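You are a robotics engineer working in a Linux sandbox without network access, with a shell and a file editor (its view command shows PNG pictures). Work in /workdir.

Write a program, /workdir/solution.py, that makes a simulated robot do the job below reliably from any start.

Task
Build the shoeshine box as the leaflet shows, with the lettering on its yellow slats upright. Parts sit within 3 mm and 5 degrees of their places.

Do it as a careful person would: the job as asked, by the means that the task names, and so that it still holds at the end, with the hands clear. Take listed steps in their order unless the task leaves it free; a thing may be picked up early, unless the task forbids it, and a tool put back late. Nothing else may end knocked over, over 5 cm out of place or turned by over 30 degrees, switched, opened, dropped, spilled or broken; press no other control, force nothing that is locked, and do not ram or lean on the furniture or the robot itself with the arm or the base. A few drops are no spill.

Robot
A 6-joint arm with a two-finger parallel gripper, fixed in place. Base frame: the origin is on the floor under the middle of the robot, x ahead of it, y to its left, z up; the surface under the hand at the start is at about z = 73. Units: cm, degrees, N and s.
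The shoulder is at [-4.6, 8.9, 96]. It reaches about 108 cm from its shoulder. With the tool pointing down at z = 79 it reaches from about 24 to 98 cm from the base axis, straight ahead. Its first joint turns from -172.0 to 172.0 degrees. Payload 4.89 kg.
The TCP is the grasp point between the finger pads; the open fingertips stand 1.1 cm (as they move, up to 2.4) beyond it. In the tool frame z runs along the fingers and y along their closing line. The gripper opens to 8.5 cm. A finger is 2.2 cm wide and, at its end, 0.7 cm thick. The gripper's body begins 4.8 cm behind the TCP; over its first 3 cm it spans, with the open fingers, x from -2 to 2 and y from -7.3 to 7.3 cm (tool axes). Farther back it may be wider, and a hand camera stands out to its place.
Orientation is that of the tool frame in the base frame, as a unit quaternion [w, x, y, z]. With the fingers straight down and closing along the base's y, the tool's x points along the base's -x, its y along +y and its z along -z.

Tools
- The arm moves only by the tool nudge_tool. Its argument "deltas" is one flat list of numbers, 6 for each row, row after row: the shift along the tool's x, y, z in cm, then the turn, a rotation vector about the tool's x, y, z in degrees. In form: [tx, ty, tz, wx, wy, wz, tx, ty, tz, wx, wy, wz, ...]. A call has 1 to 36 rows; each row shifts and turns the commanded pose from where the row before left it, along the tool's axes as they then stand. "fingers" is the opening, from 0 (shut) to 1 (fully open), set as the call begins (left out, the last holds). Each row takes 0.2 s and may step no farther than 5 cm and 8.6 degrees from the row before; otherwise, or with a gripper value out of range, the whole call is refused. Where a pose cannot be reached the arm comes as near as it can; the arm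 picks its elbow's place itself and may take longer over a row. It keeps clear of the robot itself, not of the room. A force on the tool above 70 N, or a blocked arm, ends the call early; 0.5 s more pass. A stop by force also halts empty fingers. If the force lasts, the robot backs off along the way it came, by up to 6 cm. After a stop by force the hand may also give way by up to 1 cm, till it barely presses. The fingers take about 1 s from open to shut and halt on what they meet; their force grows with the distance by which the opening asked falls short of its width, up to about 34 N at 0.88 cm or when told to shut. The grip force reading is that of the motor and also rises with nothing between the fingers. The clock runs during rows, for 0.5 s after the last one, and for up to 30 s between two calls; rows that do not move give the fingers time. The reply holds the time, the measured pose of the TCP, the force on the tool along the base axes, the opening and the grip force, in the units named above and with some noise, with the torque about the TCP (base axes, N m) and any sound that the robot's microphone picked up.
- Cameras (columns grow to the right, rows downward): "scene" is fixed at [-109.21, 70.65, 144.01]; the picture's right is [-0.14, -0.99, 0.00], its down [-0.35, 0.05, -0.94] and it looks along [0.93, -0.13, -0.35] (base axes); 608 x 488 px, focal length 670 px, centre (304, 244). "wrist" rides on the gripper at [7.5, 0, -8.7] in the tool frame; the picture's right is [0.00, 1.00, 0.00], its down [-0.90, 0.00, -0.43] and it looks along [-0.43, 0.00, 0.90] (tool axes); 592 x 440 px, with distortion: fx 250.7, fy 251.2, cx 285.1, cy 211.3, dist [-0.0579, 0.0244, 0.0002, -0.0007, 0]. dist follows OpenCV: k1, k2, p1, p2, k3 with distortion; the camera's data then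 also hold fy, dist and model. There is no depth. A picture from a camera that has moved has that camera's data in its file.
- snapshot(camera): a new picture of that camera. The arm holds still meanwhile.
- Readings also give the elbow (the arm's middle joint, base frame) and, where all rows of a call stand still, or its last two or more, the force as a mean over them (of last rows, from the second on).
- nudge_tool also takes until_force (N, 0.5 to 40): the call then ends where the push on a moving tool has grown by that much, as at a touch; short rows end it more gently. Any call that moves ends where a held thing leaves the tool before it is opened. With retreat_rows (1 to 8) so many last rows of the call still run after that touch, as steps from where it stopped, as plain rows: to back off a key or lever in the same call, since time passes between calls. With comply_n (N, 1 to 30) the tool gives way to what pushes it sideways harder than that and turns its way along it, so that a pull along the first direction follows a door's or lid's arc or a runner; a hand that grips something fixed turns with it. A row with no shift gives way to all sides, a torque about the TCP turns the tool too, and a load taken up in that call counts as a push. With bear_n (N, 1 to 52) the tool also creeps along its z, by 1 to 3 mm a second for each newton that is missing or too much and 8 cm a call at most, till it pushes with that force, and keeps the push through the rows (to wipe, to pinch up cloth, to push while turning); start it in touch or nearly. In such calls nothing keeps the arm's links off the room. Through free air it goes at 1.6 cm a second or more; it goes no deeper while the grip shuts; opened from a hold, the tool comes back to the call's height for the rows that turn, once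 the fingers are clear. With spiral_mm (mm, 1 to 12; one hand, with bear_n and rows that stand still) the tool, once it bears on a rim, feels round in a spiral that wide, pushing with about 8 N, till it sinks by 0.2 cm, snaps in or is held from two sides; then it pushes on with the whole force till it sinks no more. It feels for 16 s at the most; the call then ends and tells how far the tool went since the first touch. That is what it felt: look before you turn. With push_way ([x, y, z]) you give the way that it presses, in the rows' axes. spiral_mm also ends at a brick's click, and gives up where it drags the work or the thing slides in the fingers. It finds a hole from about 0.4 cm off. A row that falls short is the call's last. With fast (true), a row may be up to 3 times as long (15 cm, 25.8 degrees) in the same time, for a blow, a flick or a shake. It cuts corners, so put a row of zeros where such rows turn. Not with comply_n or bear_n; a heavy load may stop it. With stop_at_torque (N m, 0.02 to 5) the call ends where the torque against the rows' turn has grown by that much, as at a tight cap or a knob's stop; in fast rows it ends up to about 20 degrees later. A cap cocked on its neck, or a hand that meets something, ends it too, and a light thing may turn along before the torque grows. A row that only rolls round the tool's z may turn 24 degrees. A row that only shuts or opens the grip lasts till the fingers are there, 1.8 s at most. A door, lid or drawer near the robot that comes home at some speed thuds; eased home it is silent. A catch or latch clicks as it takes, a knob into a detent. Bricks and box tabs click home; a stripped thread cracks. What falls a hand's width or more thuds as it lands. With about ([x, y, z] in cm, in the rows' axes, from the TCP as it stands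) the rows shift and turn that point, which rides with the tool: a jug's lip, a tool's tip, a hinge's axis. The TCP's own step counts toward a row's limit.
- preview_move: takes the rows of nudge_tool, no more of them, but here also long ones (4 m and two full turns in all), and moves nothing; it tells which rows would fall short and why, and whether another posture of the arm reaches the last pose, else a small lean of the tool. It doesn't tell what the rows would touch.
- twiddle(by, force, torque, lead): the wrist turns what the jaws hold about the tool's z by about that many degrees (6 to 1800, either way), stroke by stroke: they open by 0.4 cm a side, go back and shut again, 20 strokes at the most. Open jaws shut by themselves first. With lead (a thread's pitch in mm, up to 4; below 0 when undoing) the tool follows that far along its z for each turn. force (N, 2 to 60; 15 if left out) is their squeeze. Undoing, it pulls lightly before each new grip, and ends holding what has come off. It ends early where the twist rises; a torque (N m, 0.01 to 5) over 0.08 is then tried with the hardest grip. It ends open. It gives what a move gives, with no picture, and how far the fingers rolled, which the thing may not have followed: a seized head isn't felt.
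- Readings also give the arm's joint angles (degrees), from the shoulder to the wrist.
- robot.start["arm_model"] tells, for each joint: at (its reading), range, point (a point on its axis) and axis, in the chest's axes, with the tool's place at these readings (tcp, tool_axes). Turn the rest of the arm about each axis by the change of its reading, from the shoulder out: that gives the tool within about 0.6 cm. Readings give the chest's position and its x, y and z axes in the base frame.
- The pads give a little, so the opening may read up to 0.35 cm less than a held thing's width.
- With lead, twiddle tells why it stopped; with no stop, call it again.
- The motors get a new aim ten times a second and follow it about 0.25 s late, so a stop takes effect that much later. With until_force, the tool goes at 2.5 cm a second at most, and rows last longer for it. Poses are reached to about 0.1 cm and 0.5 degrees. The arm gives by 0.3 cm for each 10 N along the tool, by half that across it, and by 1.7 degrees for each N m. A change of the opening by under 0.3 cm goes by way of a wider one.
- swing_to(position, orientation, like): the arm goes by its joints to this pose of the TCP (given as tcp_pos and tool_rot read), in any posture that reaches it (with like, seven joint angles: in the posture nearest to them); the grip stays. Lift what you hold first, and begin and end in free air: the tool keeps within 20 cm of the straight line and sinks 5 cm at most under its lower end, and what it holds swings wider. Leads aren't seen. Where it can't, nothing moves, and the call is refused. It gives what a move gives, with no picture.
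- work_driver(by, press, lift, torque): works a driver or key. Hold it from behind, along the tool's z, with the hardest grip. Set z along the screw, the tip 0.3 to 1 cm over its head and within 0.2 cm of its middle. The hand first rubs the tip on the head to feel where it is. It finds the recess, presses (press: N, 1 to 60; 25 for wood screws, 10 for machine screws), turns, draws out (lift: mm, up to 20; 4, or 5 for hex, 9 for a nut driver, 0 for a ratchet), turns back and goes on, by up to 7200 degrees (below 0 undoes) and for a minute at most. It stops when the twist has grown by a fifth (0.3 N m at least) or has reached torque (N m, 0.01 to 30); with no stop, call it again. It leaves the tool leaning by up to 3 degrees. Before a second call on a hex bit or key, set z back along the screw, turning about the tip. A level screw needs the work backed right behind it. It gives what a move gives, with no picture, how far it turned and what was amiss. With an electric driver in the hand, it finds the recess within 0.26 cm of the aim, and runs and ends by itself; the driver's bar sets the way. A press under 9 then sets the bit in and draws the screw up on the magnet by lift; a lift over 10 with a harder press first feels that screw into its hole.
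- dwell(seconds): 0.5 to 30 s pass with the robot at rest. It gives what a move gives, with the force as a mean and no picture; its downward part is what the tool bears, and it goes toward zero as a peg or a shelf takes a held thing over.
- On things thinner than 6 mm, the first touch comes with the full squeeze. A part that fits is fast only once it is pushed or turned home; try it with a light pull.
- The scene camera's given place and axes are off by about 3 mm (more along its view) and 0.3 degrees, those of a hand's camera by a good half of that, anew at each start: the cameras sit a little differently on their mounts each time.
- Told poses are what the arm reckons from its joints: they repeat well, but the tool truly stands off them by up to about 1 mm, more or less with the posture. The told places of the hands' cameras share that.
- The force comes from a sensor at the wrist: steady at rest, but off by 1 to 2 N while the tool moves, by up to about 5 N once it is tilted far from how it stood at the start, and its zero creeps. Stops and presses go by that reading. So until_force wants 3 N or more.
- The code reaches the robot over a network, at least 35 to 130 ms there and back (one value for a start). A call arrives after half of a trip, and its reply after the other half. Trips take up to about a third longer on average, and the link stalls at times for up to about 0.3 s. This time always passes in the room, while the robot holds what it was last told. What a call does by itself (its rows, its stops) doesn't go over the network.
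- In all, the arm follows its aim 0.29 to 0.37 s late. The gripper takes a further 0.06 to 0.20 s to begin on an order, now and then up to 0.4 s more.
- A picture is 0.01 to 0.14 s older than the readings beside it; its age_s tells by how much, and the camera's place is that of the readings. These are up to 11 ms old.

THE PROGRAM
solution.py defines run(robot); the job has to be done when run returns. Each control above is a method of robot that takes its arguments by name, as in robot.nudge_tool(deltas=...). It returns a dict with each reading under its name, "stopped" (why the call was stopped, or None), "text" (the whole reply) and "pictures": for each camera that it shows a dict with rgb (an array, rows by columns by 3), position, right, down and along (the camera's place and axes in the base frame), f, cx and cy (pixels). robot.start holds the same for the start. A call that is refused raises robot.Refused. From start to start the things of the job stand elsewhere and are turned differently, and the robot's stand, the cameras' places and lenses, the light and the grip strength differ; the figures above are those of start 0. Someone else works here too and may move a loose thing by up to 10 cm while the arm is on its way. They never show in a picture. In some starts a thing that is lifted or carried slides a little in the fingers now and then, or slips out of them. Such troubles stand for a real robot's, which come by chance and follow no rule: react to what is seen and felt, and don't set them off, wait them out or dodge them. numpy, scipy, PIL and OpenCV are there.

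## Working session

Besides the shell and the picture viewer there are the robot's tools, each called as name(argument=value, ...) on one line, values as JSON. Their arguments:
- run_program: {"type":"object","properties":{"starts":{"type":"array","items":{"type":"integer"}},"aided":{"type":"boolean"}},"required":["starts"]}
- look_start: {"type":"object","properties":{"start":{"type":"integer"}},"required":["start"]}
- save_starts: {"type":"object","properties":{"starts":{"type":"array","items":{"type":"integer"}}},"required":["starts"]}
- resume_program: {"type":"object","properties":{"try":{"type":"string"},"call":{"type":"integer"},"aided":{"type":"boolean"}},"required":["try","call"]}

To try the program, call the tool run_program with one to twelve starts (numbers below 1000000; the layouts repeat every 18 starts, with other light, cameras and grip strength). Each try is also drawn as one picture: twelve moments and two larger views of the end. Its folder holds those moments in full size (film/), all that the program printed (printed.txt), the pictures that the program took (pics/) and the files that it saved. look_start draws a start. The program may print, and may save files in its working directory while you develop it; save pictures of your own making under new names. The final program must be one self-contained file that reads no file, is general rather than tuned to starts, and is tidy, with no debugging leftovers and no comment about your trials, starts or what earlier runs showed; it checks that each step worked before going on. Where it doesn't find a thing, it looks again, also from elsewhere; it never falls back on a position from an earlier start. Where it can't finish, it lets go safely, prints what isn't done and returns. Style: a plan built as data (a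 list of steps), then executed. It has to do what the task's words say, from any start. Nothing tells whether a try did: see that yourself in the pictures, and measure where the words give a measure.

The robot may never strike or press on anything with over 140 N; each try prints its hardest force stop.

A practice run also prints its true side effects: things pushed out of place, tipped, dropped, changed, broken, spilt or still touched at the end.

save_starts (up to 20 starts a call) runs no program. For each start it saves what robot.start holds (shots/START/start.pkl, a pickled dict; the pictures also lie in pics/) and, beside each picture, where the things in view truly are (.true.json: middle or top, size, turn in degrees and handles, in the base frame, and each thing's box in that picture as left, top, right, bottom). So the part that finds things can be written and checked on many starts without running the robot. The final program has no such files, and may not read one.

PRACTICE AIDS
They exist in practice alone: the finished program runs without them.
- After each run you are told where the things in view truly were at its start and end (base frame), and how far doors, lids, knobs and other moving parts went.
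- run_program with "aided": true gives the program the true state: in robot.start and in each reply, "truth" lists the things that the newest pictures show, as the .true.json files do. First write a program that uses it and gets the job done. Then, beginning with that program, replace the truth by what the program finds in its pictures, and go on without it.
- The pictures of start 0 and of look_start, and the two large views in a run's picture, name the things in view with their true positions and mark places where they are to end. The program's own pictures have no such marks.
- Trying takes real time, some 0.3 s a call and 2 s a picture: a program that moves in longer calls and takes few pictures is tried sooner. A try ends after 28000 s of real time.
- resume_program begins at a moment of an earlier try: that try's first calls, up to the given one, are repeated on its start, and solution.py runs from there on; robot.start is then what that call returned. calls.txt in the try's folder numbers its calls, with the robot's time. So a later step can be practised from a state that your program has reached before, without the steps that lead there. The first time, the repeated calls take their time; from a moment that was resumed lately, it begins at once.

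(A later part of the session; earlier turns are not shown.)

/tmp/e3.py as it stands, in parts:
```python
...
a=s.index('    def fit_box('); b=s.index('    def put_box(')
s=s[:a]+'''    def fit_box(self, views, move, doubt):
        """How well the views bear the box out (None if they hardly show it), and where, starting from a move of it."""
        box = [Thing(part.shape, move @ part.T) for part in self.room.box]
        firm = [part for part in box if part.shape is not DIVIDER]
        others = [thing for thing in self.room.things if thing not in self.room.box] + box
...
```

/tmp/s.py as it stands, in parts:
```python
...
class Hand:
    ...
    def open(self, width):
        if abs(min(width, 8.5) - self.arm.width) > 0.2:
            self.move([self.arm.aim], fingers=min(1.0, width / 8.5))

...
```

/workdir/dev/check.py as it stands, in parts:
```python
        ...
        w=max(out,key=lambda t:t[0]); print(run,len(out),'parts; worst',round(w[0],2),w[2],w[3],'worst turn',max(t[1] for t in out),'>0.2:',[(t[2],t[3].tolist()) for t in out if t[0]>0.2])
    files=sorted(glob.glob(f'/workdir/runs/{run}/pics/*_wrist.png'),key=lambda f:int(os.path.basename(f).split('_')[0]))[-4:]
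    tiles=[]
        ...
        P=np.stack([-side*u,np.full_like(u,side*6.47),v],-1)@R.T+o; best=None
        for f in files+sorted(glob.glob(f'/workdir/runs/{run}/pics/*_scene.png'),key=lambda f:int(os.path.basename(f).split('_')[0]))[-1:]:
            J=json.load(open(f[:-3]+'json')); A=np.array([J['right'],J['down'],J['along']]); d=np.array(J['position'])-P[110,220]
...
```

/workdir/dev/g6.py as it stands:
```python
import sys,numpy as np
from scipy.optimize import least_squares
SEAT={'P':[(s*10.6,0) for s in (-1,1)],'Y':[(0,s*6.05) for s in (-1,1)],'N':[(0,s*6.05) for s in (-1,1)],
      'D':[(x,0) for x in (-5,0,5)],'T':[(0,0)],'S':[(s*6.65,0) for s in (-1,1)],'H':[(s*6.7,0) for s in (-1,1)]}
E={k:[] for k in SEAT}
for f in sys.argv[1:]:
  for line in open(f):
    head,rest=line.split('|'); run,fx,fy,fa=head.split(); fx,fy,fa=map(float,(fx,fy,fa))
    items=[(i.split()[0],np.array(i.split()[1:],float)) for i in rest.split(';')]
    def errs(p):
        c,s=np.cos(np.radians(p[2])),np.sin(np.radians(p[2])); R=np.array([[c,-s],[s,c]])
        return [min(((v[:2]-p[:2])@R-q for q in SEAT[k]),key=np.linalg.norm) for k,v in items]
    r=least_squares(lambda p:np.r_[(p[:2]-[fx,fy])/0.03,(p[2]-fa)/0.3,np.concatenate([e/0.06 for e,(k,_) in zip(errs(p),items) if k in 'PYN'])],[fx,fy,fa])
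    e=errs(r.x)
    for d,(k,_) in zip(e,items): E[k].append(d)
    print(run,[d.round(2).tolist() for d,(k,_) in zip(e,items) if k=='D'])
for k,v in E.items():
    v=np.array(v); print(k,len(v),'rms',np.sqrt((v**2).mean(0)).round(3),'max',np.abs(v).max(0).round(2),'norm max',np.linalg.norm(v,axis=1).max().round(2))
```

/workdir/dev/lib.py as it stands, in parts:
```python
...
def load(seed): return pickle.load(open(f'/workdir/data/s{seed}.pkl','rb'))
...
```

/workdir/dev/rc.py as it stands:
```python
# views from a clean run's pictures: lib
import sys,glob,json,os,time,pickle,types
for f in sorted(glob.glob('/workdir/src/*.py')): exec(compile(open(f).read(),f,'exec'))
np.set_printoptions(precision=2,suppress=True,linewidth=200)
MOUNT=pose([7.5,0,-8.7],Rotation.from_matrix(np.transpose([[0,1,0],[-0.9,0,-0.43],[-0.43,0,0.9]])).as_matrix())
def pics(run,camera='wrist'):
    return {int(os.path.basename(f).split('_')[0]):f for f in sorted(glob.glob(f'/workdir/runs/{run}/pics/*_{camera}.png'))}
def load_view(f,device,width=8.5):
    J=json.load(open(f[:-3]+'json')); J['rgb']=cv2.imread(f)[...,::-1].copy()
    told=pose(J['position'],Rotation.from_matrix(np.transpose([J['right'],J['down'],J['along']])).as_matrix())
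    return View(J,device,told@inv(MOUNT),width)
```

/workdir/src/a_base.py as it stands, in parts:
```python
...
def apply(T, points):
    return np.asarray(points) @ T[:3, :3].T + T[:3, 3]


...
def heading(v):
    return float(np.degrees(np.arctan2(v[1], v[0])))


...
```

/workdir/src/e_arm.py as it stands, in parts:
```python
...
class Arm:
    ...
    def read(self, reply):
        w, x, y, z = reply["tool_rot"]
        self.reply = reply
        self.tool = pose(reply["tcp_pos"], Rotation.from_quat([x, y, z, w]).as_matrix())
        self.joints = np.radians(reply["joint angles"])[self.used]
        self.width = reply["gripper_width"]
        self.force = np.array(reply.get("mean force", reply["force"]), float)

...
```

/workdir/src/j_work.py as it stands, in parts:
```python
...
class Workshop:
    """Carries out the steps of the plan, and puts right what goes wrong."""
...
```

run_program(starts=[154,155,156,157,158,159,160,161,162,163,164,165])

```text
start 154: the program ran to its end; ended at 813 s after 451 calls; force stops 0; side effects: none; picture: runs/032_start154/film.png
truly, at the start (base frame, cm): floor board middle [45.0, 37.6, 73.8], turned -140.0 degrees; end panel middle [53.5, 16.8, 81.4], turned -45.0 degrees; end panel middle [58.8, 11.5, 81.4], turned -45.0 degrees; yellow slat middle [33.2, 46.6, 74.7], turned 38.0 degrees; notched slat middle [19.8, 55.5, 75.2], turned 45.0 degrees; yellow slat middle [22.9, 52.3, 75.2], turned 45.0 degrees; notched slat middle [16.6, 58.7, 75.2], turned 45.0 degrees; divider middle [65.3, 30.4, 77.6], turned -45.0 degrees; divider middle [68.7, 27.0, 77.6], turned -45.0 degrees; divider middle [72.1, 23.6, 77.6], turned -45.0 degrees; top board middle [13.2, 66.3, 75.1], turned 45.0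 degrees; sole tread middle [38.6, 63.5, 74.5], turned -45.0 degrees; heel tread middle [37.6, 84.6, 74.5], turned -148.0 degrees
truly, at the end (base frame, cm): floor board middle [44.9, 37.6, 73.8], turned -140.0 degrees; end panel middle [36.8, 30.8, 81.3], turned 40.0 degrees; end panel middle [53.0, 44.5, 81.4], turned -140.0 degrees; yellow slat middle [48.8, 33.1, 76.3], turned 40.0 degrees; notched slat middle [48.8, 33.0, 79.8], turned 40.0 degrees; yellow slat middle [41.0, 42.3, 76.3], turned -140.0 degrees; notched slat middle [41.0, 42.3, 79.8], turned -140.0 degrees; divider middle [41.0, 34.5, 78.7], turned -140.0 degrees; divider middle [48.7, 40.9, 78.7], turned -140.0 degrees; divider middle [44.8, 37.7, 78.7], turned -140.0 degrees; top board middle [44.8, 37.7, 88.8], turned 40.0 degrees; sole tread middle [49.9, 41.9, 89.6], turned 40.0 degrees; heel tread middle [39.6, 33.4, 89.9], turned 40.0 degrees; leaflet middle [71.0, 56.4, 86.3], turned -42.0 degrees
The shoeshine box is built.

start 155: the program ran to its end; ended at 864 s after 478 calls; force stops 0; side effects: none; picture: runs/032_start155/film.png
truly, at the start (base frame, cm): floor board middle [45.7, 32.4, 73.8], turned -147.0 degrees; end panel middle [57.0, 13.3, 81.4], turned -45.0 degrees; end panel middle [62.3, 8.0, 81.4], turned -45.0 degrees; yellow slat middle [32.4, 42.1, 74.7], turned 41.0 degrees; notched slat middle [23.3, 51.9, 75.2], turned 45.0 degrees; yellow slat middle [29.0, 48.8, 75.2], turned 45.0 degrees; notched slat middle [20.1, 55.1, 75.2], turned 45.0 degrees; divider middle [68.9, 26.9, 77.6], turned -45.0 degrees; divider middle [72.3, 23.5, 77.6], turned -45.0 degrees; divider middle [75.7, 20.1, 77.6], turned -45.0 degrees; top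 board middle [16.8, 62.7, 75.1], turned 45.0 degrees; sole tread middle [42.1, 60.0, 74.5], turned -45.0 degrees; heel tread middle [15.6, 77.8, 74.5], turned 77.0 degrees; leaflet middle [76.0, 54.2, 86.3], turned -47.0 degrees
truly, at the end (base frame, cm): floor board middle [45.7, 32.4, 73.8], turned -147.0 degrees; end panel middle [36.8, 26.6, 81.3], turned 33.0 degrees; end panel middle [54.6, 38.2, 81.3], turned -147.0 degrees; notched slat middle [49.1, 27.3, 79.8], turned 33.0 degrees; yellow slat middle [42.5, 37.5, 76.3], turned 33.0 degrees; notched slat middle [42.5, 37.5, 79.8], turned -147.0 degrees; divider middle [41.6, 29.7, 78.7], turned -147.0 degrees; divider middle [49.9, 35.1, 78.7], turned -147.0 degrees; divider middle [45.7, 32.5, 78.7], turned -147.0 degrees; top board middle [45.8, 32.4, 88.8], turned 33.0 degrees; sole tread middle [51.4, 36.0, 89.6], turned 33.0 degrees; heel tread middle [40.2, 28.7, 89.9], turned 33.0 degrees; leaflet middle [76.0, 54.2, 86.3], turned -47.0 degrees
sole tread: the sole tread cannot reach its seat as it is held
The shoeshine box is built.

start 156: the program ran to its end; ended at 1171 s after 664 calls; force stops 0; side effects: none; picture: runs/032_start156/film.png
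truly, at the start (base frame, cm): floor board middle [43.7, 40.2, 73.8], turned 55.0 degrees; end panel middle [46.4, 23.9, 81.4], turned -45.0 degrees; end panel middle [51.7, 18.6, 81.4], turned -45.0 degrees; yellow slat middle [32.6, 55.8, 74.7], turned 70.0 degrees; notched slat middle [14.5, 61.5, 75.2], turned 45.0 degrees; yellow slat middle [18.3, 58.8, 75.2], turned 49.0 degrees; notched slat middle [5.4, 66.5, 73.4], turned 45.0 degrees; divider middle [58.3, 37.5, 77.6], turned -45.0 degrees; divider middle [61.7, 34.1, 77.6], turned -45.0 degrees; divider middle [65.1, 30.7, 77.6], turned -45.0 degrees; top board middle [-2.7, 77.9, 73.7], turned -91.0 degrees; sole tread middle [28.4, 80.1, 74.2], turned -48.0 degrees; heel tread middle [35.1, 90.1, 74.5], turned 73.0 degrees
truly, at the end (base frame, cm): floor board middle [43.1, 40.8, 73.8], turned 55.0 degrees; end panel middle [36.9, 32.1, 81.3], turned 55.0 degrees; end panel middle [49.2, 49.5, 81.4], turned -125.0 degrees; yellow slat middle [48.0, 37.3, 76.3], turned 55.0 degrees; notched slat middle [38.1, 44.3, 79.8], turned 55.0 degrees; yellow slat middle [38.1, 44.3, 76.3], turned 55.0 degrees; notched slat middle [48.0, 37.4, 79.8], turned -125.0 degrees; divider middle [40.3, 36.7, 78.7], turned -125.0 degrees; divider middle [45.9, 44.9, 78.7], turned -125.0 degrees; divider middle [42.9, 41.0, 78.7], turned -125.0 degrees; top board middle [43.0, 40.8, 88.8], turned -125.0 degrees; sole tread middle [46.9, 46.2, 89.6], turned 55.0 degrees; heel tread middle [39.2, 35.4, 89.9], turned 56.0 degrees; leaflet middle [63.9, 64.5, 86.3], turned -56.0 degrees
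top board: the top board does not go into its seat
heel tread: the heel tread is not where it was
The shoeshine box is built.

start 157: the program ran to its end; ended at 878 s after 483 calls; force stops 0; side effects: none; picture: runs/032_start157/film.png
truly, at the start (base frame, cm): floor board middle [43.4, 48.3, 73.8], turned -28.0 degrees; end panel middle [46.4, 23.9, 81.4], turned -45.0 degrees; end panel middle [51.7, 18.6, 81.4], turned -45.0 degrees; yellow slat middle [21.6, 53.3, 74.7], turned 54.0 degrees; notched slat middle [12.4, 59.9, 75.2], turned 45.0 degrees; yellow slat middle [17.9, 58.9, 75.3], turned 46.0 degrees; notched slat middle [9.5, 65.7, 75.2], turned 45.0 degrees; divider middle [58.3, 37.5, 77.6], turned -45.0 degrees; divider middle [61.7, 34.1, 77.6], turned -45.0 degrees; divider middle [65.1, 30.7, 77.6], turned -45.0 degrees; top board middle [5.5, 78.8, 74.9], turned -172.0 degrees; sole tread middle [31.5, 70.6, 74.5], turned -45.0 degrees; heel tread middle [37.8, 83.8, 74.5], turned 87.0 degrees
truly, at the end (base frame, cm): floor board middle [43.5, 48.3, 73.8], turned -28.0 degrees; end panel middle [52.9, 43.3, 81.3], turned 152.0 degrees; end panel middle [34.1, 53.3, 81.3], turned -28.0 degrees; yellow slat middle [46.3, 53.6, 76.3], turned -28.0 degrees; notched slat middle [46.4, 53.6, 79.8], turned 152.0 degrees; yellow slat middle [40.7, 43.0, 76.3], turned 152.0 degrees; notched slat middle [40.7, 42.9, 79.8], turned 152.0 degrees; divider middle [48.0, 45.9, 78.7], turned -28.0 degrees; divider middle [39.1, 50.6, 78.7], turned -28.0 degrees; divider middle [43.6, 48.2, 78.7], turned -28.0 degrees; top board middle [43.5, 48.3, 88.8], turned -28.0 degrees; sole tread middle [37.7, 51.4, 89.6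], turned 152.0 degrees; heel tread middle [49.5, 45.1, 89.9], turned 152.0 degrees; leaflet middle [67.5, 61.0, 86.3], turned -37.0 degrees
The shoeshine box is built.

start 158: the program ran to its end; ended at 883 s after 532 calls; force stops 0; side effects: none; picture: runs/032_start158/film.png
truly, at the start (base frame, cm): floor board middle [43.8, 42.2, 73.8], turned -152.0 degrees; end panel middle [46.4, 23.9, 81.4], turned -45.0 degrees; end panel middle [51.7, 18.6, 81.4], turned -45.0 degrees; yellow slat middle [30.6, 54.9, 74.7], turned 61.0 degrees; notched slat middle [12.7, 62.5, 75.2], turned 45.0 degrees; yellow slat middle [15.9, 59.4, 75.2], turned 45.0 degrees; notched slat middle [9.5, 65.7, 75.2], turned 45.0 degrees; divider middle [58.3, 37.5, 77.6], turned -45.0 degrees; divider middle [61.7, 34.1, 77.6], turned -45.0 degrees; divider middle [65.1, 30.7, 77.6], turned -45.0 degrees; top board middle [5.4, 79.9, 74.4], turned 47.0 degrees; sole tread middle [31.5, 70.6, 74.5], turned -45.0 degrees; heel tread middle [25.9, 84.2, 74.5], turned -11.0 degrees
truly, at the end (base frame, cm): floor board middle [43.8, 42.2, 73.8], turned -152.0 degrees; end panel middle [34.4, 37.4, 81.3], turned 28.0 degrees; end panel middle [53.2, 47.3, 81.3], turned -152.0 degrees; yellow slat middle [46.7, 37.0, 76.3], turned -152.0 degrees; notched slat middle [46.6, 37.0, 79.8], turned -152.0 degrees; yellow slat middle [41.0, 47.7, 76.3], turned -152.0 degrees; notched slat middle [41.0, 47.6, 79.8], turned 28.0 degrees; divider middle [39.4, 40.0, 78.7], turned -152.0 degrees; divider middle [48.3, 44.7, 78.7], turned -152.0 degrees; divider middle [43.8, 42.4, 78.7], turned -152.0 degrees; top board middle [43.8, 42.4, 88.8], turned -152.0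 degrees; sole tread middle [49.7, 45.6, 89.6], turned 28.0 degrees; heel tread middle [38.0, 39.2, 89.9], turned 28.0 degrees; leaflet middle [58.7, 69.6, 86.3], turned -44.0 degrees
The shoeshine box is built.

start 159: the program ran to its end; ended at 983 s after 552 calls; force stops 0; side effects: none; picture: runs/032_start159/film.png
truly, at the start (base frame, cm): floor board middle [40.2, 54.9, 73.8], turned -38.0 degrees; end panel middle [49.9, 34.5, 81.4], turned -45.0 degrees; end panel middle [55.2, 29.2, 81.4], turned -45.0 degrees; yellow slat middle [22.6, 66.8, 75.2], turned 45.0 degrees; notched slat middle [16.2, 73.2, 75.2], turned 45.0 degrees; yellow slat middle [19.6, 70.1, 75.2], turned 45.0 degrees; notched slat middle [10.3, 78.3, 73.6], turned 45.0 degrees; divider middle [61.8, 48.1, 77.6], turned -45.0 degrees; divider middle [65.2, 44.7, 77.6], turned -45.0 degrees; divider middle [68.6, 41.3, 77.6], turned -45.0 degrees; top board middle [15.9, 93.1, 74.7], turned -147.0 degrees; sole tread middle [35.0, 81.2, 74.5], turned -45.0 degrees; heel tread middle [38.5, 91.0, 74.5], turned 18.0 degrees
truly, at the end (base frame, cm): floor board middle [40.2, 54.9, 73.8], turned -37.0 degrees; end panel middle [48.6, 48.5, 81.3], turned 143.0 degrees; end panel middle [31.8, 61.4, 81.4], turned -37.0 degrees; yellow slat middle [43.9, 59.7, 76.3], turned 143.0 degrees; notched slat middle [36.5, 50.2, 79.8], turned 143.0 degrees; yellow slat middle [36.5, 50.2, 76.3], turned 142.0 degrees; notched slat middle [43.8, 59.8, 79.8], turned -37.0 degrees; divider middle [44.1, 51.9, 78.7], turned -37.0 degrees; divider middle [36.2, 57.9, 78.7], turned 143.0 degrees; divider middle [40.1, 54.9, 78.7], turned 143.0 degrees; top board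 middle [40.2, 55.0, 88.8], turned -37.0 degrees; sole tread middle [34.9, 59.0, 89.6], turned 143.0 degrees; heel tread middle [45.5, 50.9, 89.9], turned 142.0 degrees; leaflet middle [71.8, 70.9, 86.3], turned -57.0 degrees
second divider: the divider cannot reach its seat as it is held
The shoeshine box is built.

start 160: the program ran to its end; ended at 805 s after 456 calls; force stops 0; side effects: none; picture: runs/032_start160/film.png
truly, at the start (base frame, cm): floor board middle [44.5, 42.1, 73.8], turned 149.0 degrees; end panel middle [53.5, 23.9, 81.4], turned -45.0 degrees; end panel middle [58.8, 18.6, 81.4], turned -45.0 degrees; yellow slat middle [28.4, 52.9, 74.7], turned 45.0 degrees; notched slat middle [21.4, 61.5, 75.2], turned 46.0 degrees; yellow slat middle [22.9, 59.4, 75.2], turned 45.0 degrees; notched slat middle [16.6, 65.7, 75.2], turned 45.0 degrees; divider middle [65.3, 37.5, 77.6], turned -45.0 degrees; divider middle [68.7, 34.1, 77.6], turned -45.0 degrees; divider middle [72.1, 30.7, 77.6], turned -45.0 degrees; top board middle [7.7, 79.3, 74.6], turned -76.0 degrees; sole tread middle [38.6, 70.6, 74.5], turned -45.0 degrees; heel tread middle [28.5, 80.7, 74.8], turned -45.0 degrees; leaflet middle [70.1, 64.0, 86.3], turned -35.0 degrees
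truly, at the end (base frame, cm): floor board middle [44.5, 42.1, 73.8], turned 149.0 degrees; end panel middle [53.7, 36.6, 81.3], turned 150.0 degrees; end panel middle [35.4, 47.5, 81.3], turned -31.0 degrees; yellow slat middle [47.6, 47.3, 76.3], turned -31.0 degrees; notched slat middle [47.6, 47.2, 79.8], turned 150.0 degrees; yellow slat middle [41.4, 36.9, 76.3], turned 150.0 degrees; notched slat middle [41.5, 36.9, 79.8], turned -31.0 degrees; divider middle [48.8, 39.5, 78.7], turned -30.0 degrees; divider middle [40.1, 44.6, 78.7], turned -31.0 degrees; divider middle [44.5, 42.0, 78.7], turned -30.0 degrees; top board middle [44.6, 42.0, 88.8], turned -31.0 degrees; sole tread middle [38.9, 45.4, 89.6], turned 150.0 degrees; heel tread middle [50.4, 38.6, 89.9], turned 149.0 degrees; leaflet middle [70.1, 64.0, 86.3], turned -35.0 degrees
The shoeshine box is built.

start 161: the program ran to its end; ended at 1038 s after 548 calls; force stops 0; side effects: none; picture: runs/032_start161/film.png
truly, at the start (base frame, cm): floor board middle [38.8, 41.1, 73.8], turned 31.0 degrees; end panel middle [42.9, 20.4, 81.4], turned -45.0 degrees; end panel middle [48.2, 15.1, 81.4], turned -45.0 degrees; yellow slat middle [19.4, 48.3, 74.7], turned 23.0 degrees; notched slat middle [9.2, 59.0, 75.2], turned 45.0 degrees; yellow slat middle [12.7, 53.1, 75.2], turned 42.0 degrees; notched slat middle [6.0, 62.2, 75.2], turned 45.0 degrees; divider middle [54.7, 33.9, 77.6], turned -45.0 degrees; divider middle [58.1, 30.5, 77.6], turned -45.0 degrees; divider middle [61.5, 27.2, 77.6], turned -45.0 degrees; top board middle [-2.3, 67.2, 75.1], turned -153.0 degrees; sole tread middle [21.7, 69.7, 74.3], turned -66.0 degrees; heel tread middle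 [16.9, 83.6, 74.5], turned 176.0 degrees
truly, at the end (base frame, cm): floor board middle [38.8, 41.1, 73.8], turned 31.0 degrees; end panel middle [29.7, 35.6, 81.4], turned 31.0 degrees; end panel middle [47.9, 46.6, 81.3], turned -149.0 degrees; yellow slat middle [41.9, 36.0, 76.3], turned -149.0 degrees; notched slat middle [42.0, 36.0, 79.8], turned -149.0 degrees; yellow slat middle [35.7, 46.3, 76.3], turned 32.0 degrees; notched slat middle [35.7, 46.3, 79.8], turned 31.0 degrees; divider middle [34.5, 38.7, 78.7], turned -149.0 degrees; divider middle [43.1, 43.8, 78.7], turned -149.0 degrees; divider middle [38.8, 41.2, 78.7], turned -149.0 degrees; top board middle [38.9, 41.1, 88.8], turned 31.0 degrees; sole tread middle [44.6, 44.6, 89.6], turned 32.0 degrees; heel tread middle [33.2, 37.7, 89.9], turned 32.0 degrees; leaflet middle [57.0, 64.7, 86.3], turned -45.0 degrees
second divider: the divider slipped out of the fingers
heel tread: the heel tread slipped out of the fingers
heel tread: the heel tread is not where it was
The shoeshine box is built.

start 162: the program ran to its end; ended at 982 s after 520 calls; force stops 0; side effects: none; picture: runs/032_start162/film.png
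truly, at the start (base frame, cm): floor board middle [48.4, 39.8, 73.8], turned 125.0 degrees; end panel middle [60.5, 23.9, 81.4], turned -45.0 degrees; end panel middle [65.8, 18.6, 81.4], turned -45.0 degrees; yellow slat middle [35.7, 51.2, 73.4], turned 34.0 degrees; notched slat middle [30.1, 62.9, 75.2], turned 46.0 degrees; yellow slat middle [30.3, 57.0, 75.2], turned 45.0 degrees; notched slat middle [23.7, 65.7, 75.2], turned 45.0 degrees; divider middle [72.4, 37.5, 77.6], turned -45.0 degrees; divider middle [75.8, 34.1, 77.6], turned -45.0 degrees; divider middle [79.2, 30.7, 77.6], turned -45.0 degrees; top board middle [20.3, 73.3, 75.1], turned 45.0 degrees; sole tread middle [49.0, 64.7, 74.3], turned -74.0 degrees; heel tread middle [59.9, 55.9, 74.5], turned -124.0 degrees
truly, at the end (base frame, cm): floor board middle [48.5, 39.8, 73.8], turned 125.0 degrees; end panel middle [54.6, 31.1, 81.3], turned 125.0 degrees; end panel middle [42.4, 48.5, 81.3], turned -55.0 degrees; yellow slat middle [53.5, 43.2, 76.3], turned 125.0 degrees; notched slat middle [53.4, 43.3, 79.8], turned 125.0 degrees; yellow slat middle [43.6, 36.4, 76.3], turned 125.0 degrees; notched slat middle [43.5, 36.4, 79.8], turned 125.0 degrees; divider middle [51.3, 35.8, 78.7], turned -55.0 degrees; divider middle [45.7, 44.1, 78.7], turned 125.0 degrees; divider middle [48.4, 39.9, 78.7], turned 125.0 degrees; top board middle [48.5, 39.8, 88.8], turned 125.0 degrees; sole tread middle [44.8, 45.2, 89.6], turned 125.0 degrees; heel tread middle [52.4, 34.3, 89.9], turned 125.0 degrees; leaflet middle [70.8, 71.2, 86.3], turned -42.0 degrees
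The shoeshine box is built.

start 163: the program ran to its end; ended at 826 s after 414 calls; force stops 0; side effects: none; picture: runs/032_start163/film.png
truly, at the start (base frame, cm): floor board middle [35.4, 47.4, 73.8], turned 166.0 degrees; end panel middle [46.4, 23.9, 81.4], turned -45.0 degrees; end panel middle [51.7, 18.6, 81.4], turned -45.0 degrees; yellow slat middle [19.1, 56.2, 75.2], turned 45.0 degrees; notched slat middle [12.7, 62.5, 75.2], turned 45.0 degrees; yellow slat middle [15.9, 59.4, 75.2], turned 45.0 degrees; notched slat middle [9.5, 65.7, 75.2], turned 45.0 degrees; divider middle [58.3, 37.5, 77.6], turned -45.0 degrees; divider middle [61.7, 34.1, 77.6], turned -45.0 degrees; divider middle [65.1, 30.7, 77.6], turned -45.0 degrees; top board middle [0.5, 76.5, 74.6], turned 9.0 degrees; sole tread middle [31.4, 78.4, 74.3], turned 70.0 degrees; heel tread middle [21.7, 85.7, 74.5], turned 168.0 degrees; leaflet middle [66.7, 60.3, 86.3], turned -57.0 degrees
truly, at the end (base frame, cm): floor board middle [35.4, 47.4, 73.8], turned 166.0 degrees; end panel middle [45.7, 45.0, 81.4], turned 166.0 degrees; end panel middle [25.1, 49.9, 81.4], turned -13.0 degrees; yellow slat middle [36.8, 53.3, 76.3], turned 166.0 degrees; notched slat middle [36.8, 53.3, 79.8], turned 167.0 degrees; yellow slat middle [34.0, 41.6, 76.3], turned 167.0 degrees; notched slat middle [33.9, 41.6, 79.8], turned 167.0 degrees; divider middle [40.2, 46.2, 78.7], turned -14.0 degrees; divider middle [51.2, 42.9, 74.2], turned -14.0 degrees; divider middle [30.5, 48.6, 78.7], turned -14.0 degrees; top board middle [0.5, 76.5, 74.6], turned 9.0 degrees; sole tread middle [31.4, 78.4, 74.3], turned 70.0 degrees; heel tread middle [21.7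, 85.7, 74.5], turned 168.0 degrees; leaflet middle [66.7, 60.3, 86.3], turned -57.0 degrees
second notched slat: the notched slat slipped out of the fingers
second divider: the divider slipped out of the fingers
second divider: the divider slipped out of the fingers
third divider: no part can be taken to its seat
third divider: no part can be taken to its seat
third divider: no part can be taken to its seat
third divider: no part can be taken to its seat
Not done: third divider, top board, heel tread, sole tread

start 164: the program ran to its end; ended at 858 s after 459 calls; force stops 0; side effects: none; picture: runs/032_start164/film.png
truly, at the start (base frame, cm): floor board middle [42.3, 45.9, 73.8], turned 162.0 degrees; end panel middle [57.0, 27.4, 81.4], turned -45.0 degrees; end panel middle [62.3, 22.1, 81.4], turned -45.0 degrees; yellow slat middle [29.7, 59.7, 75.2], turned 45.0 degrees; notched slat middle [23.3, 66.1, 75.2], turned 45.0 degrees; yellow slat middle [26.5, 62.9, 75.2], turned 45.0 degrees; notched slat middle [20.1, 69.3, 75.2], turned 45.0 degrees; divider middle [68.9, 41.0, 77.6], turned -45.0 degrees; divider middle [72.3, 37.6, 77.6], turned -45.0 degrees; divider middle [75.7, 34.2, 77.6], turned -45.0 degrees; top board middle [8.4, 75.9, 74.7], turned 4.0 degrees; sole tread middle [42.1, 74.1, 74.5], turned -45.0 degrees; heel tread middle [50.0, 66.6, 74.5], turned -119.0 degrees
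truly, at the end (base frame, cm): floor board middle [42.3, 45.9, 73.8], turned 163.0 degrees; end panel middle [52.4, 42.8, 81.4], turned 162.0 degrees; end panel middle [32.2, 49.1, 81.3], turned -17.0 degrees; yellow slat middle [44.2, 51.7, 76.3], turned 163.0 degrees; notched slat middle [44.1, 51.7, 79.8], turned 163.0 degrees; notched slat middle [40.5, 40.3, 79.8], turned 163.0 degrees; divider middle [47.0, 44.6, 78.7], turned -17.0 degrees; divider middle [37.4, 47.5, 78.7], turned -17.0 degrees; divider middle [42.2, 46.0, 78.7], turned -17.0 degrees; top board middle [42.3, 45.9, 88.8], turned 162.0 degrees; sole tread middle [36.0, 48.0, 89.6], turned 162.0 degrees; heel tread middle [48.7, 43.9, 89.9], turned 163.0 degrees; leaflet middle [73.8, 71.6, 86.3], turned -48.0 degrees
The shoeshine box is built.

start 165: the program ran to its end; ended at 1090 s after 623 calls; force stops 0; side effects: none; picture: runs/032_start165/film.png
truly, at the start (base frame, cm): floor board middle [45.5, 50.9, 73.8], turned 176.0 degrees; end panel middle [60.5, 31.0, 81.4], turned -45.0 degrees; end panel middle [65.8, 25.7, 81.4], turned -45.0 degrees; yellow slat middle [33.2, 63.3, 75.2], turned 45.0 degrees; notched slat middle [26.8, 69.6, 75.2], turned 45.0 degrees; yellow slat middle [29.0, 65.5, 75.2], turned 45.0 degrees; notched slat middle [23.7, 72.8, 75.2], turned 45.0 degrees; divider middle [72.4, 44.5, 77.6], turned -45.0 degrees; divider middle [75.8, 41.2, 77.6], turned -45.0 degrees; divider middle [79.2, 37.8, 77.6], turned -45.0 degrees; top board middle [13.2, 82.5, 74.4], turned 36.0 degrees; sole tread middle [48.7, 78.4, 74.2], turned 136.0 degrees; heel tread middle [39.1, 93.6, 74.5], turned -91.0 degrees
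truly, at the end (base frame, cm): floor board middle [45.7, 51.0, 73.8], turned 176.0 degrees; end panel middle [56.3, 50.3, 81.4], turned 176.0 degrees; end panel middle [35.1, 51.8, 81.4], turned -4.0 degrees; yellow slat middle [46.2, 57.1, 76.3], turned 176.0 degrees; notched slat middle [46.2, 57.1, 79.8], turned 176.0 degrees; yellow slat middle [45.3, 45.1, 76.3], turned 176.0 degrees; notched slat middle [45.3, 45.0, 79.8], turned 176.0 degrees; divider middle [50.7, 50.5, 78.7], turned -4.0 degrees; divider middle [40.8, 51.3, 78.7], turned -4.0 degrees; divider middle [45.8, 51.0, 78.7], turned -4.0 degrees; top board middle [45.7, 51.1, 88.8], turned 176.0 degrees; sole tread middle [39.1, 51.6, 89.6], turned 177.0 degrees; heel tread middle [52.4, 50.6, 89.9], turned 176.0 degrees; leaflet middle [76.2, 77.3, 86.3], turned -45.0 degrees
first yellow slat: the yellow slat slid in the fingers
first notched slat: the notched slat slipped out of the fingers
sole tread: the sole tread slipped out of the fingers
The shoeshine box is built.
```

```bash
cd /workdir && cat > dev/end032.txt <<'E'
032_start154 44.9 37.6 -140|P 36.8 30.8 81.3 40;P 53.0 44.5 81.4 -140;Y 48.8 33.1 76.3 40;N 48.8 33.0 79.8 40;Y 41.0 42.3 76.3 -140;N 41.0 42.3 79.8 -140;D 41.0 34.5 78.7 -140;D 48.7 40.9 78.7 -140;D 44.8 37.7 78.7 -140;T 44.8 37.7 88.8 40;S 49.9 41.9 89.6 40;H 39.6 33.4 89.9 40
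032_start155 45.7 32.4 -147|P 36.8 26.6 81.3 33;P 54.6 38.2 81.3 -147;N 49.1 27.3 79.8 33;Y 42.5 37.5 76.3 33;N 42.5 37.5 79.8 -147;D 41.6 29.7 78.7 -147;D 49.9 35.1 78.7 -147;D 45.7 32.5 78.7 -147;T 45.8 32.4 88.8 33;S 51.4 36.0 89.6 33;H 40.2 28.7 89.9 33
032_start156 43.1 40.8 55|P 36.9 32.1 81.3 55;P 49.2 49.5 81.4 -125;Y 48.0 37.3 76.3 55;N 38.1 44.3 79.8 55;Y 38.1 44.3 76.3 55;N 48.0 37.4 79.8 -125;D 40.3 36.7 78.7 -125;D 45.9 44.9 78.7 -125;D 42.9 41.0 78.7 -125;T 43.0 40.8 88.8 -125;S 46.9 46.2 89.6 55;H 39.2 35.4 89.9 56
032_start157 43.5 48.3 -28|P 52.9 43.3 81.3 152;P 34.1 53.3 81.3 -28;Y 46.3 53.6 76.3 -28;N 46.4 53.6 79.8 152;Y 40.7 43.0 76.3 152;N 40.7 42.9 79.8 152;D 48.0 45.9 78.7 -28;D 39.1 50.6 78.7 -28;D 43.6 48.2 78.7 -28;T 43.5 48.3 88.8 -28;S 37.7 51.4 89.6 152;H 49.5 45.1 89.9 152
032_start158 43.8 42.2 -152|P 34.4 37.4 81.3 28;P 53.2 47.3 81.3 -152;Y 46.7 37.0 76.3 -152;N 46.6 37.0 79.8 -152;Y 41.0 47.7 76.3 -152;N 41.0 47.6 79.8 28;D 39.4 40.0 78.7 -152;D 48.3 44.7 78.7 -152;D 43.8 42.4 78.7 -152;T 43.8 42.4 88.8 -152;S 49.7 45.6 89.6 28;H 38.0 39.2 89.9 28
032_start159 40.2 54.9 -37|P 48.6 48.5 81.3 143;P 31.8 61.4 81.4 -37;Y 43.9 59.7 76.3 143;N 36.5 50.2 79.8 143;Y 36.5 50.2 76.3 142;N 43.8 59.8 79.8 -37;D 44.1 51.9 78.7 -37;D 36.2 57.9 78.7 143;D 40.1 54.9 78.7 143;T 40.2 55.0 88.8 -37;S 34.9 59.0 89.6 143;H 45.5 50.9 89.9 142
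032_start160 44.5 42.1 149|P 53.7 36.6 81.3 150;P 35.4 47.5 81.3 -31;Y 47.6 47.3 76.3 -31;N 47.6 47.2 79.8 150;Y 41.4 36.9 76.3 150;N 41.5 36.9 79.8 -31;D 48.8 39.5 78.7 -30;D 40.1 44.6 78.7 -31;D 44.5 42.0 78.7 -30;T 44.6 42.0 88.8 -31;S 38.9 45.4 89.6 150;H 50.4 38.6 89.9 149
032_start161 38.8 41.1 31|P 29.7 35.6 81.4 31;P 47.9 46.6 81.3 -149;Y 41.9 36.0 76.3 -149;N 42.0 36.0 79.8 -149;Y 35.7 46.3 76.3 32;N 35.7 46.3 79.8 31;D 34.5 38.7 78.7 -149;D 43.1 43.8 78.7 -149;D 38.8 41.2 78.7 -149;T 38.9 41.1 88.8 31;S 44.6 44.6 89.6 32;H 33.2 37.7 89.9 32
032_start162 48.5 39.8 125|P 54.6 31.1 81.3 125;P 42.4 48.5 81.3 -55;Y 53.5 43.2 76.3 125;N 53.4 43.3 79.8 125;Y 43.6 36.4 76.3 125;N 43.5 36.4 79.8 125;D 51.3 35.8 78.7 -55;D 45.7 44.1 78.7 125;D 48.4 39.9 78.7 125;T 48.5 39.8 88.8 125;S 44.8 45.2 89.6 125;H 52.4 34.3 89.9 125
032_start164 42.3 45.9 163|P 52.4 42.8 81.4 162;P 32.2 49.1 81.3 -17;Y 44.2 51.7 76.3 163;N 44.1 51.7 79.8 163;N 40.5 40.3 79.8 163;D 47.0 44.6 78.7 -17;D 37.4 47.5 78.7 -17;D 42.2 46.0 78.7 -17;T 42.3 45.9 88.8 162;S 36.0 48.0 89.6 162;H 48.7 43.9 89.9 163
032_start165 45.7 51.0 176|P 56.3 50.3 81.4 176;P 35.1 51.8 81.4 -4;Y 46.2 57.1 76.3 176;N 46.2 57.1 79.8 176;Y 45.3 45.1 76.3 176;N 45.3 45.0 79.8 176;D 50.7 50.5 78.7 -4;D 40.8 51.3 78.7 -4;D 45.8 51.0 78.7 -4;T 45.7 51.1 88.8 176;S 39.1 51.6 89.6 177;H 52.4 50.6 89.9 176
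E
python3 dev/check.py dev/end032.txt; python3 dev/g6.py dev/end032.txt | tail -7; ls runs/032_start163/pics | grep png | sed 's/_wrist.png/w/; s/_scene.png/s/' | tail -48 | tr '\n' ' '
```

```text
032_start154 12 parts; worst 0.2 H [ 0.06 -0.19  0.  ] worst turn 0.0 >0.2: []
032_start155 11 parts; worst 0.13 H [-0.07  0.11  0.  ] worst turn 0.0 >0.2: []
032_start156 12 parts; worst 0.28 D [0.05 0.28 0.  ] worst turn 1.0 >0.2: [('D', [0.05, 0.28, 0.0])]
032_start157 12 parts; worst 0.14 D [ 0.14 -0.04  0.  ] worst turn 0.0 >0.2: []
032_start158 12 parts; worst 0.28 S [-0.16 -0.23  0.  ] worst turn 0.0 >0.2: [('S', [-0.16, -0.23, 0.0])]
032_start159 12 parts; worst 0.15 N [-0.13  0.07 -0.05] worst turn 1.0 >0.2: []
032_start160 12 parts; worst 0.16 H [-0.16 -0.04  0.  ] worst turn 1.0 >0.2: []
032_start161 12 parts; worst 0.18 D [0.08 0.16 0.  ] worst turn 1.0 >0.2: []
032_start162 12 parts; worst 0.22 D [ 0.13 -0.17  0.  ] worst turn 0.0 >0.2: [('D', [0.13, -0.17, 0.0])]
032_start164 11 parts; worst 0.19 N [ 0.08 -0.17 -0.05] worst turn 1.0 >0.2: []
032_start165 12 parts; worst 0.15 D [-0.02  0.15  0.  ] worst turn 1.0 >0.2: []
P 22 rms [0.039 0.027] max [0.09 0.09] norm max 0.09
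Y 20 rms [0.047 0.045] max [0.09 0.1 ] norm max 0.1
N 22 rms [0.047 0.046] max [0.08 0.13] norm max 0.14
D 33 rms [0.074 0.092] max [0.15 0.25] norm max 0.25
T 11 rms [0.05  0.061] max [0.11 0.11] norm max 0.12
S 11 rms [0.078 0.073] max [0.12 0.18] norm max 0.21
H 11 rms [0.081 0.067] max [0.13 0.18] norm max 0.19
287w 288s 293w 296w 302w 303s 306w 307s 319w 320s 324w 325s 330w 333w 344w 346w 348w 350w 354w 357w 364w 365s 372w 376w 378w 380w 385w 388w 394w 395s 398w 399s 410w 411s 414w 415s 419w 421w 423w 425w 429w 431w 433w 435w 438w 440w 442w 445w 
```

View /workdir/runs/032_start163/film.png

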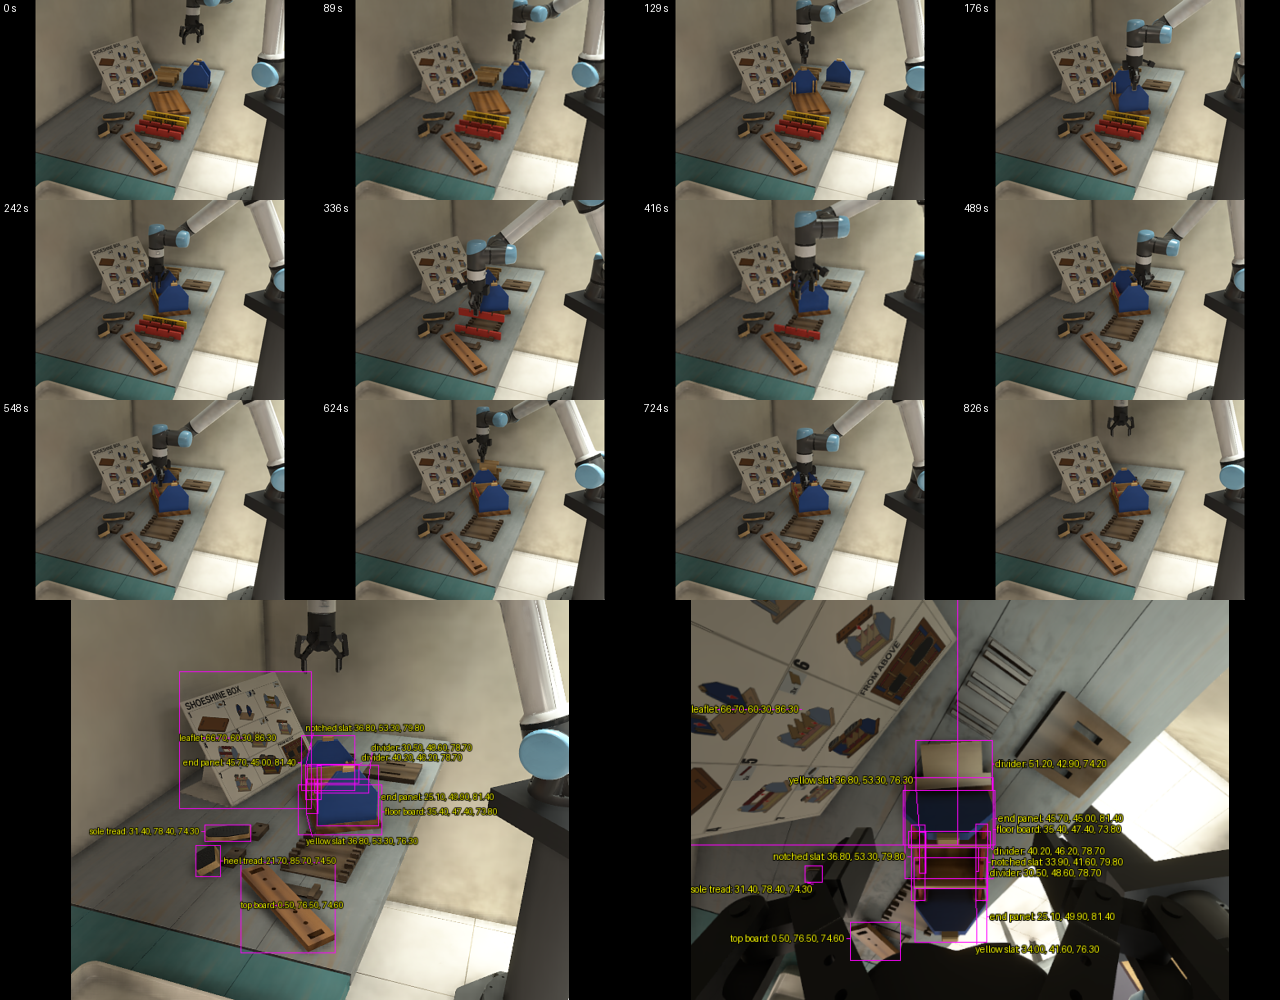

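```bash
cd /workdir && cat > /tmp/s163.py <<'E'
exec(open('/workdir/dev/rc.py').read())
run='032_start163'; P=pics(run); S=pics(run,'scene')
start=pickle.load(open('/workdir/shots/'+sorted(os.listdir('/workdir/shots'))[0]+'/start.pkl','rb'))
robot=types.SimpleNamespace(start=start,Refused=Exception)
shop=Workshop(robot); room,e,arm=shop.room,shop.eyes,shop.arm; cam=e.cameras['wrist']
def show(tag,T,shape): print(tag,apply(T,shape.middle).round(2),round(heading(T[:3,0]),1),'up',T[2,:3].round(2))
E
sed -n '/    def survey/,/    def [a-z_]*(self/p' src/i_eyes.py; sed -n '/^def separation/,/^def [a-z_]*(/p' src/*.py; sed -n '/    def load_fits/,/    def route/p' src/f_room.py; grep -n -A6 '^DIVIDER' src/b_shapes.py; ls shots | tr '\n' ' '; python3 - <<'E'
import cv2,numpy as np
T=[cv2.imread(f'/workdir/runs/032_start163/pics/{k}_wrist.png') for k in (419,421,423,425)]
cv2.imwrite('/workdir/v/a.png',np.vstack([np.hstack(T[:2]),np.hstack(T[2:])]))
E
```

```text
    def survey(self):
        """Finds all things, and learns how the cameras sit and where the table is free."""
        room, wrist, scene, views = self.room, self.cameras["wrist"], self.cameras["scene"], []
        for stations in SURVEYS:
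            if len(room.things) <= len(room.parts):
                views += self.sweep(stations)
                white_balance(wrist, views)
                self.take_stock(BOLD, views, stations is not SURVEYS[0])
                if room.leaflet.lost and room.things:
                    room.leaflet = find_leaflet(Cloud(views), room.things)
                self.take_stock(STOCK, views, stations is not SURVEYS[0])
        if room.floor.lost:
            raise Trouble("the floor board is not to be found")
        parts = room.loose + [room.floor]
        wrist.belief = wrist.mount, certainty(0.02, 0.1, lever=32 * Z)
        room.map_table(find_racks(views, room.things))
        view = self.look("scene")
        white_balance(scene, [view])
        beliefs = {part: (part.T, certainty(0.02, 0.1)) for part in parts}
        fit(parts, [view], room.things, (12, 9, 6, 4, 3, 2, 1.5), beliefs, [scene])
        scene.belief = scene.mount, certainty(0.12, 0.3, lever=apply(inv(view.camera), room.floor.middle))

    def take_stock(self, shapes, views, thorough):
def separation(a, b, limit):
    """The least distance between two things, up to a limit; below zero where they meet."""
    if np.linalg.norm(a.middle - b.middle) > a.shape.radius + b.shape.radius + limit:
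        return limit
    between = inv(b.T) @ a.T
    least = b.shape.nearest(apply(between, a.shape.probes), limit)
    if least < limit:
        least = min(least, a.shape.nearest(apply(inv(between), b.shape.probes), limit))
    return least


def cells(points):
    def load_fits(self, shape, T, margin, without=()):
        load = Thing(shape, T)
        return (look_up(self.indoors, load.corners).all()
                and all(separation(load, thing, margin) >= margin for thing in self.things if thing not in without))

    def posture(self, tool, without=()):
        """Joint angles for a tool pose at which the arm's links are clear of everything, or None."""
        joints = self.arm.solve(tool)
        if joints is not None:
            middles, radii = self.arm.body(joints)
            if (middles[:, 2] - radii).min() > TABLE + 3 and all(
                    (thing.distance(middles) > radii + 1.0).all() for thing in self.things if thing not in without):
                return joints

    def passable(self, path, width, margin, held=None, hold=None, without=(), height=-1.0):
        """Whether the hand, with a held thing at a pose in the tool frame, can run along a path."""
        last, without = None, [held, *without]
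        for tool in path:
            lowest = apply(tool @ hold, held.shape.corners)[:, 2].min() if held else tool[2, 3] - 2
            if lowest < TABLE + height or not self.hand_fits(tool, width, margin, without):
                return False
            if held and not self.load_fits(held.shape, tool @ hold, 1.4 * margin, without):
                return False
            joints = self.posture(tool, without)
            if joints is None or (last is not None and np.abs(joints - last).max() > 1.0):
                return False
            last = joints
        return True

    def over(self, T, level):
        """The pose at a level above this one, drawn in toward the robot as far as its reach demands."""
        state = self.arm.polar(T)
        state[2] = max(level, state[2])
        for _ in range(20):
            if self.arm.solve(self.arm.from_polar(state)) is not None:
                break
            state[1] += 1.5 * np.sign(55 - state[1])
        return self.arm.from_polar(state)

    def route(self, A, B, widths, held=None, hold=None):
154:DIVIDER = Shape("divider", [(bevelled(both(0.3), both(5.4), 5.85, 0, 0.1, 0.15), TAN),
155-                            (block(both(0.3), both(6.9), (5.85, 8.2)), TAN)], flips=(Z,))
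156-TOP = Shape("top board", slotted_board(12.8, 2.8, 0.7, 1.55), flips=(X, Y, Z),
157-            circles=[(np.array([s * x, 0, 0.7 * up]), 0.45, up) for x in HOLES_X for s in (-1, 1) for up in (-1, 1)])
158-SOLE = Shape("sole tread", tread([(-5.35, 1.9), (-5.05, 2.25), (-0.35, 2.85), (3.6, 2.25), (4.5, 1.85),
159-                                  (5.15, 1.1), (5.35, 0.4)], 1.0, (-2.67, 0.93)), spacing=0.25)
160-HEEL = Shape("heel tread", tread([(-3.7, 1.3), (-3.5, 1.95), (-3.0, 2.4), (-2.3, 2.55), (3.35, 2.35),
0 1 10 106 11 12 13 131 14 15 16 17 2 3 4 5 6 7 8 9 
```

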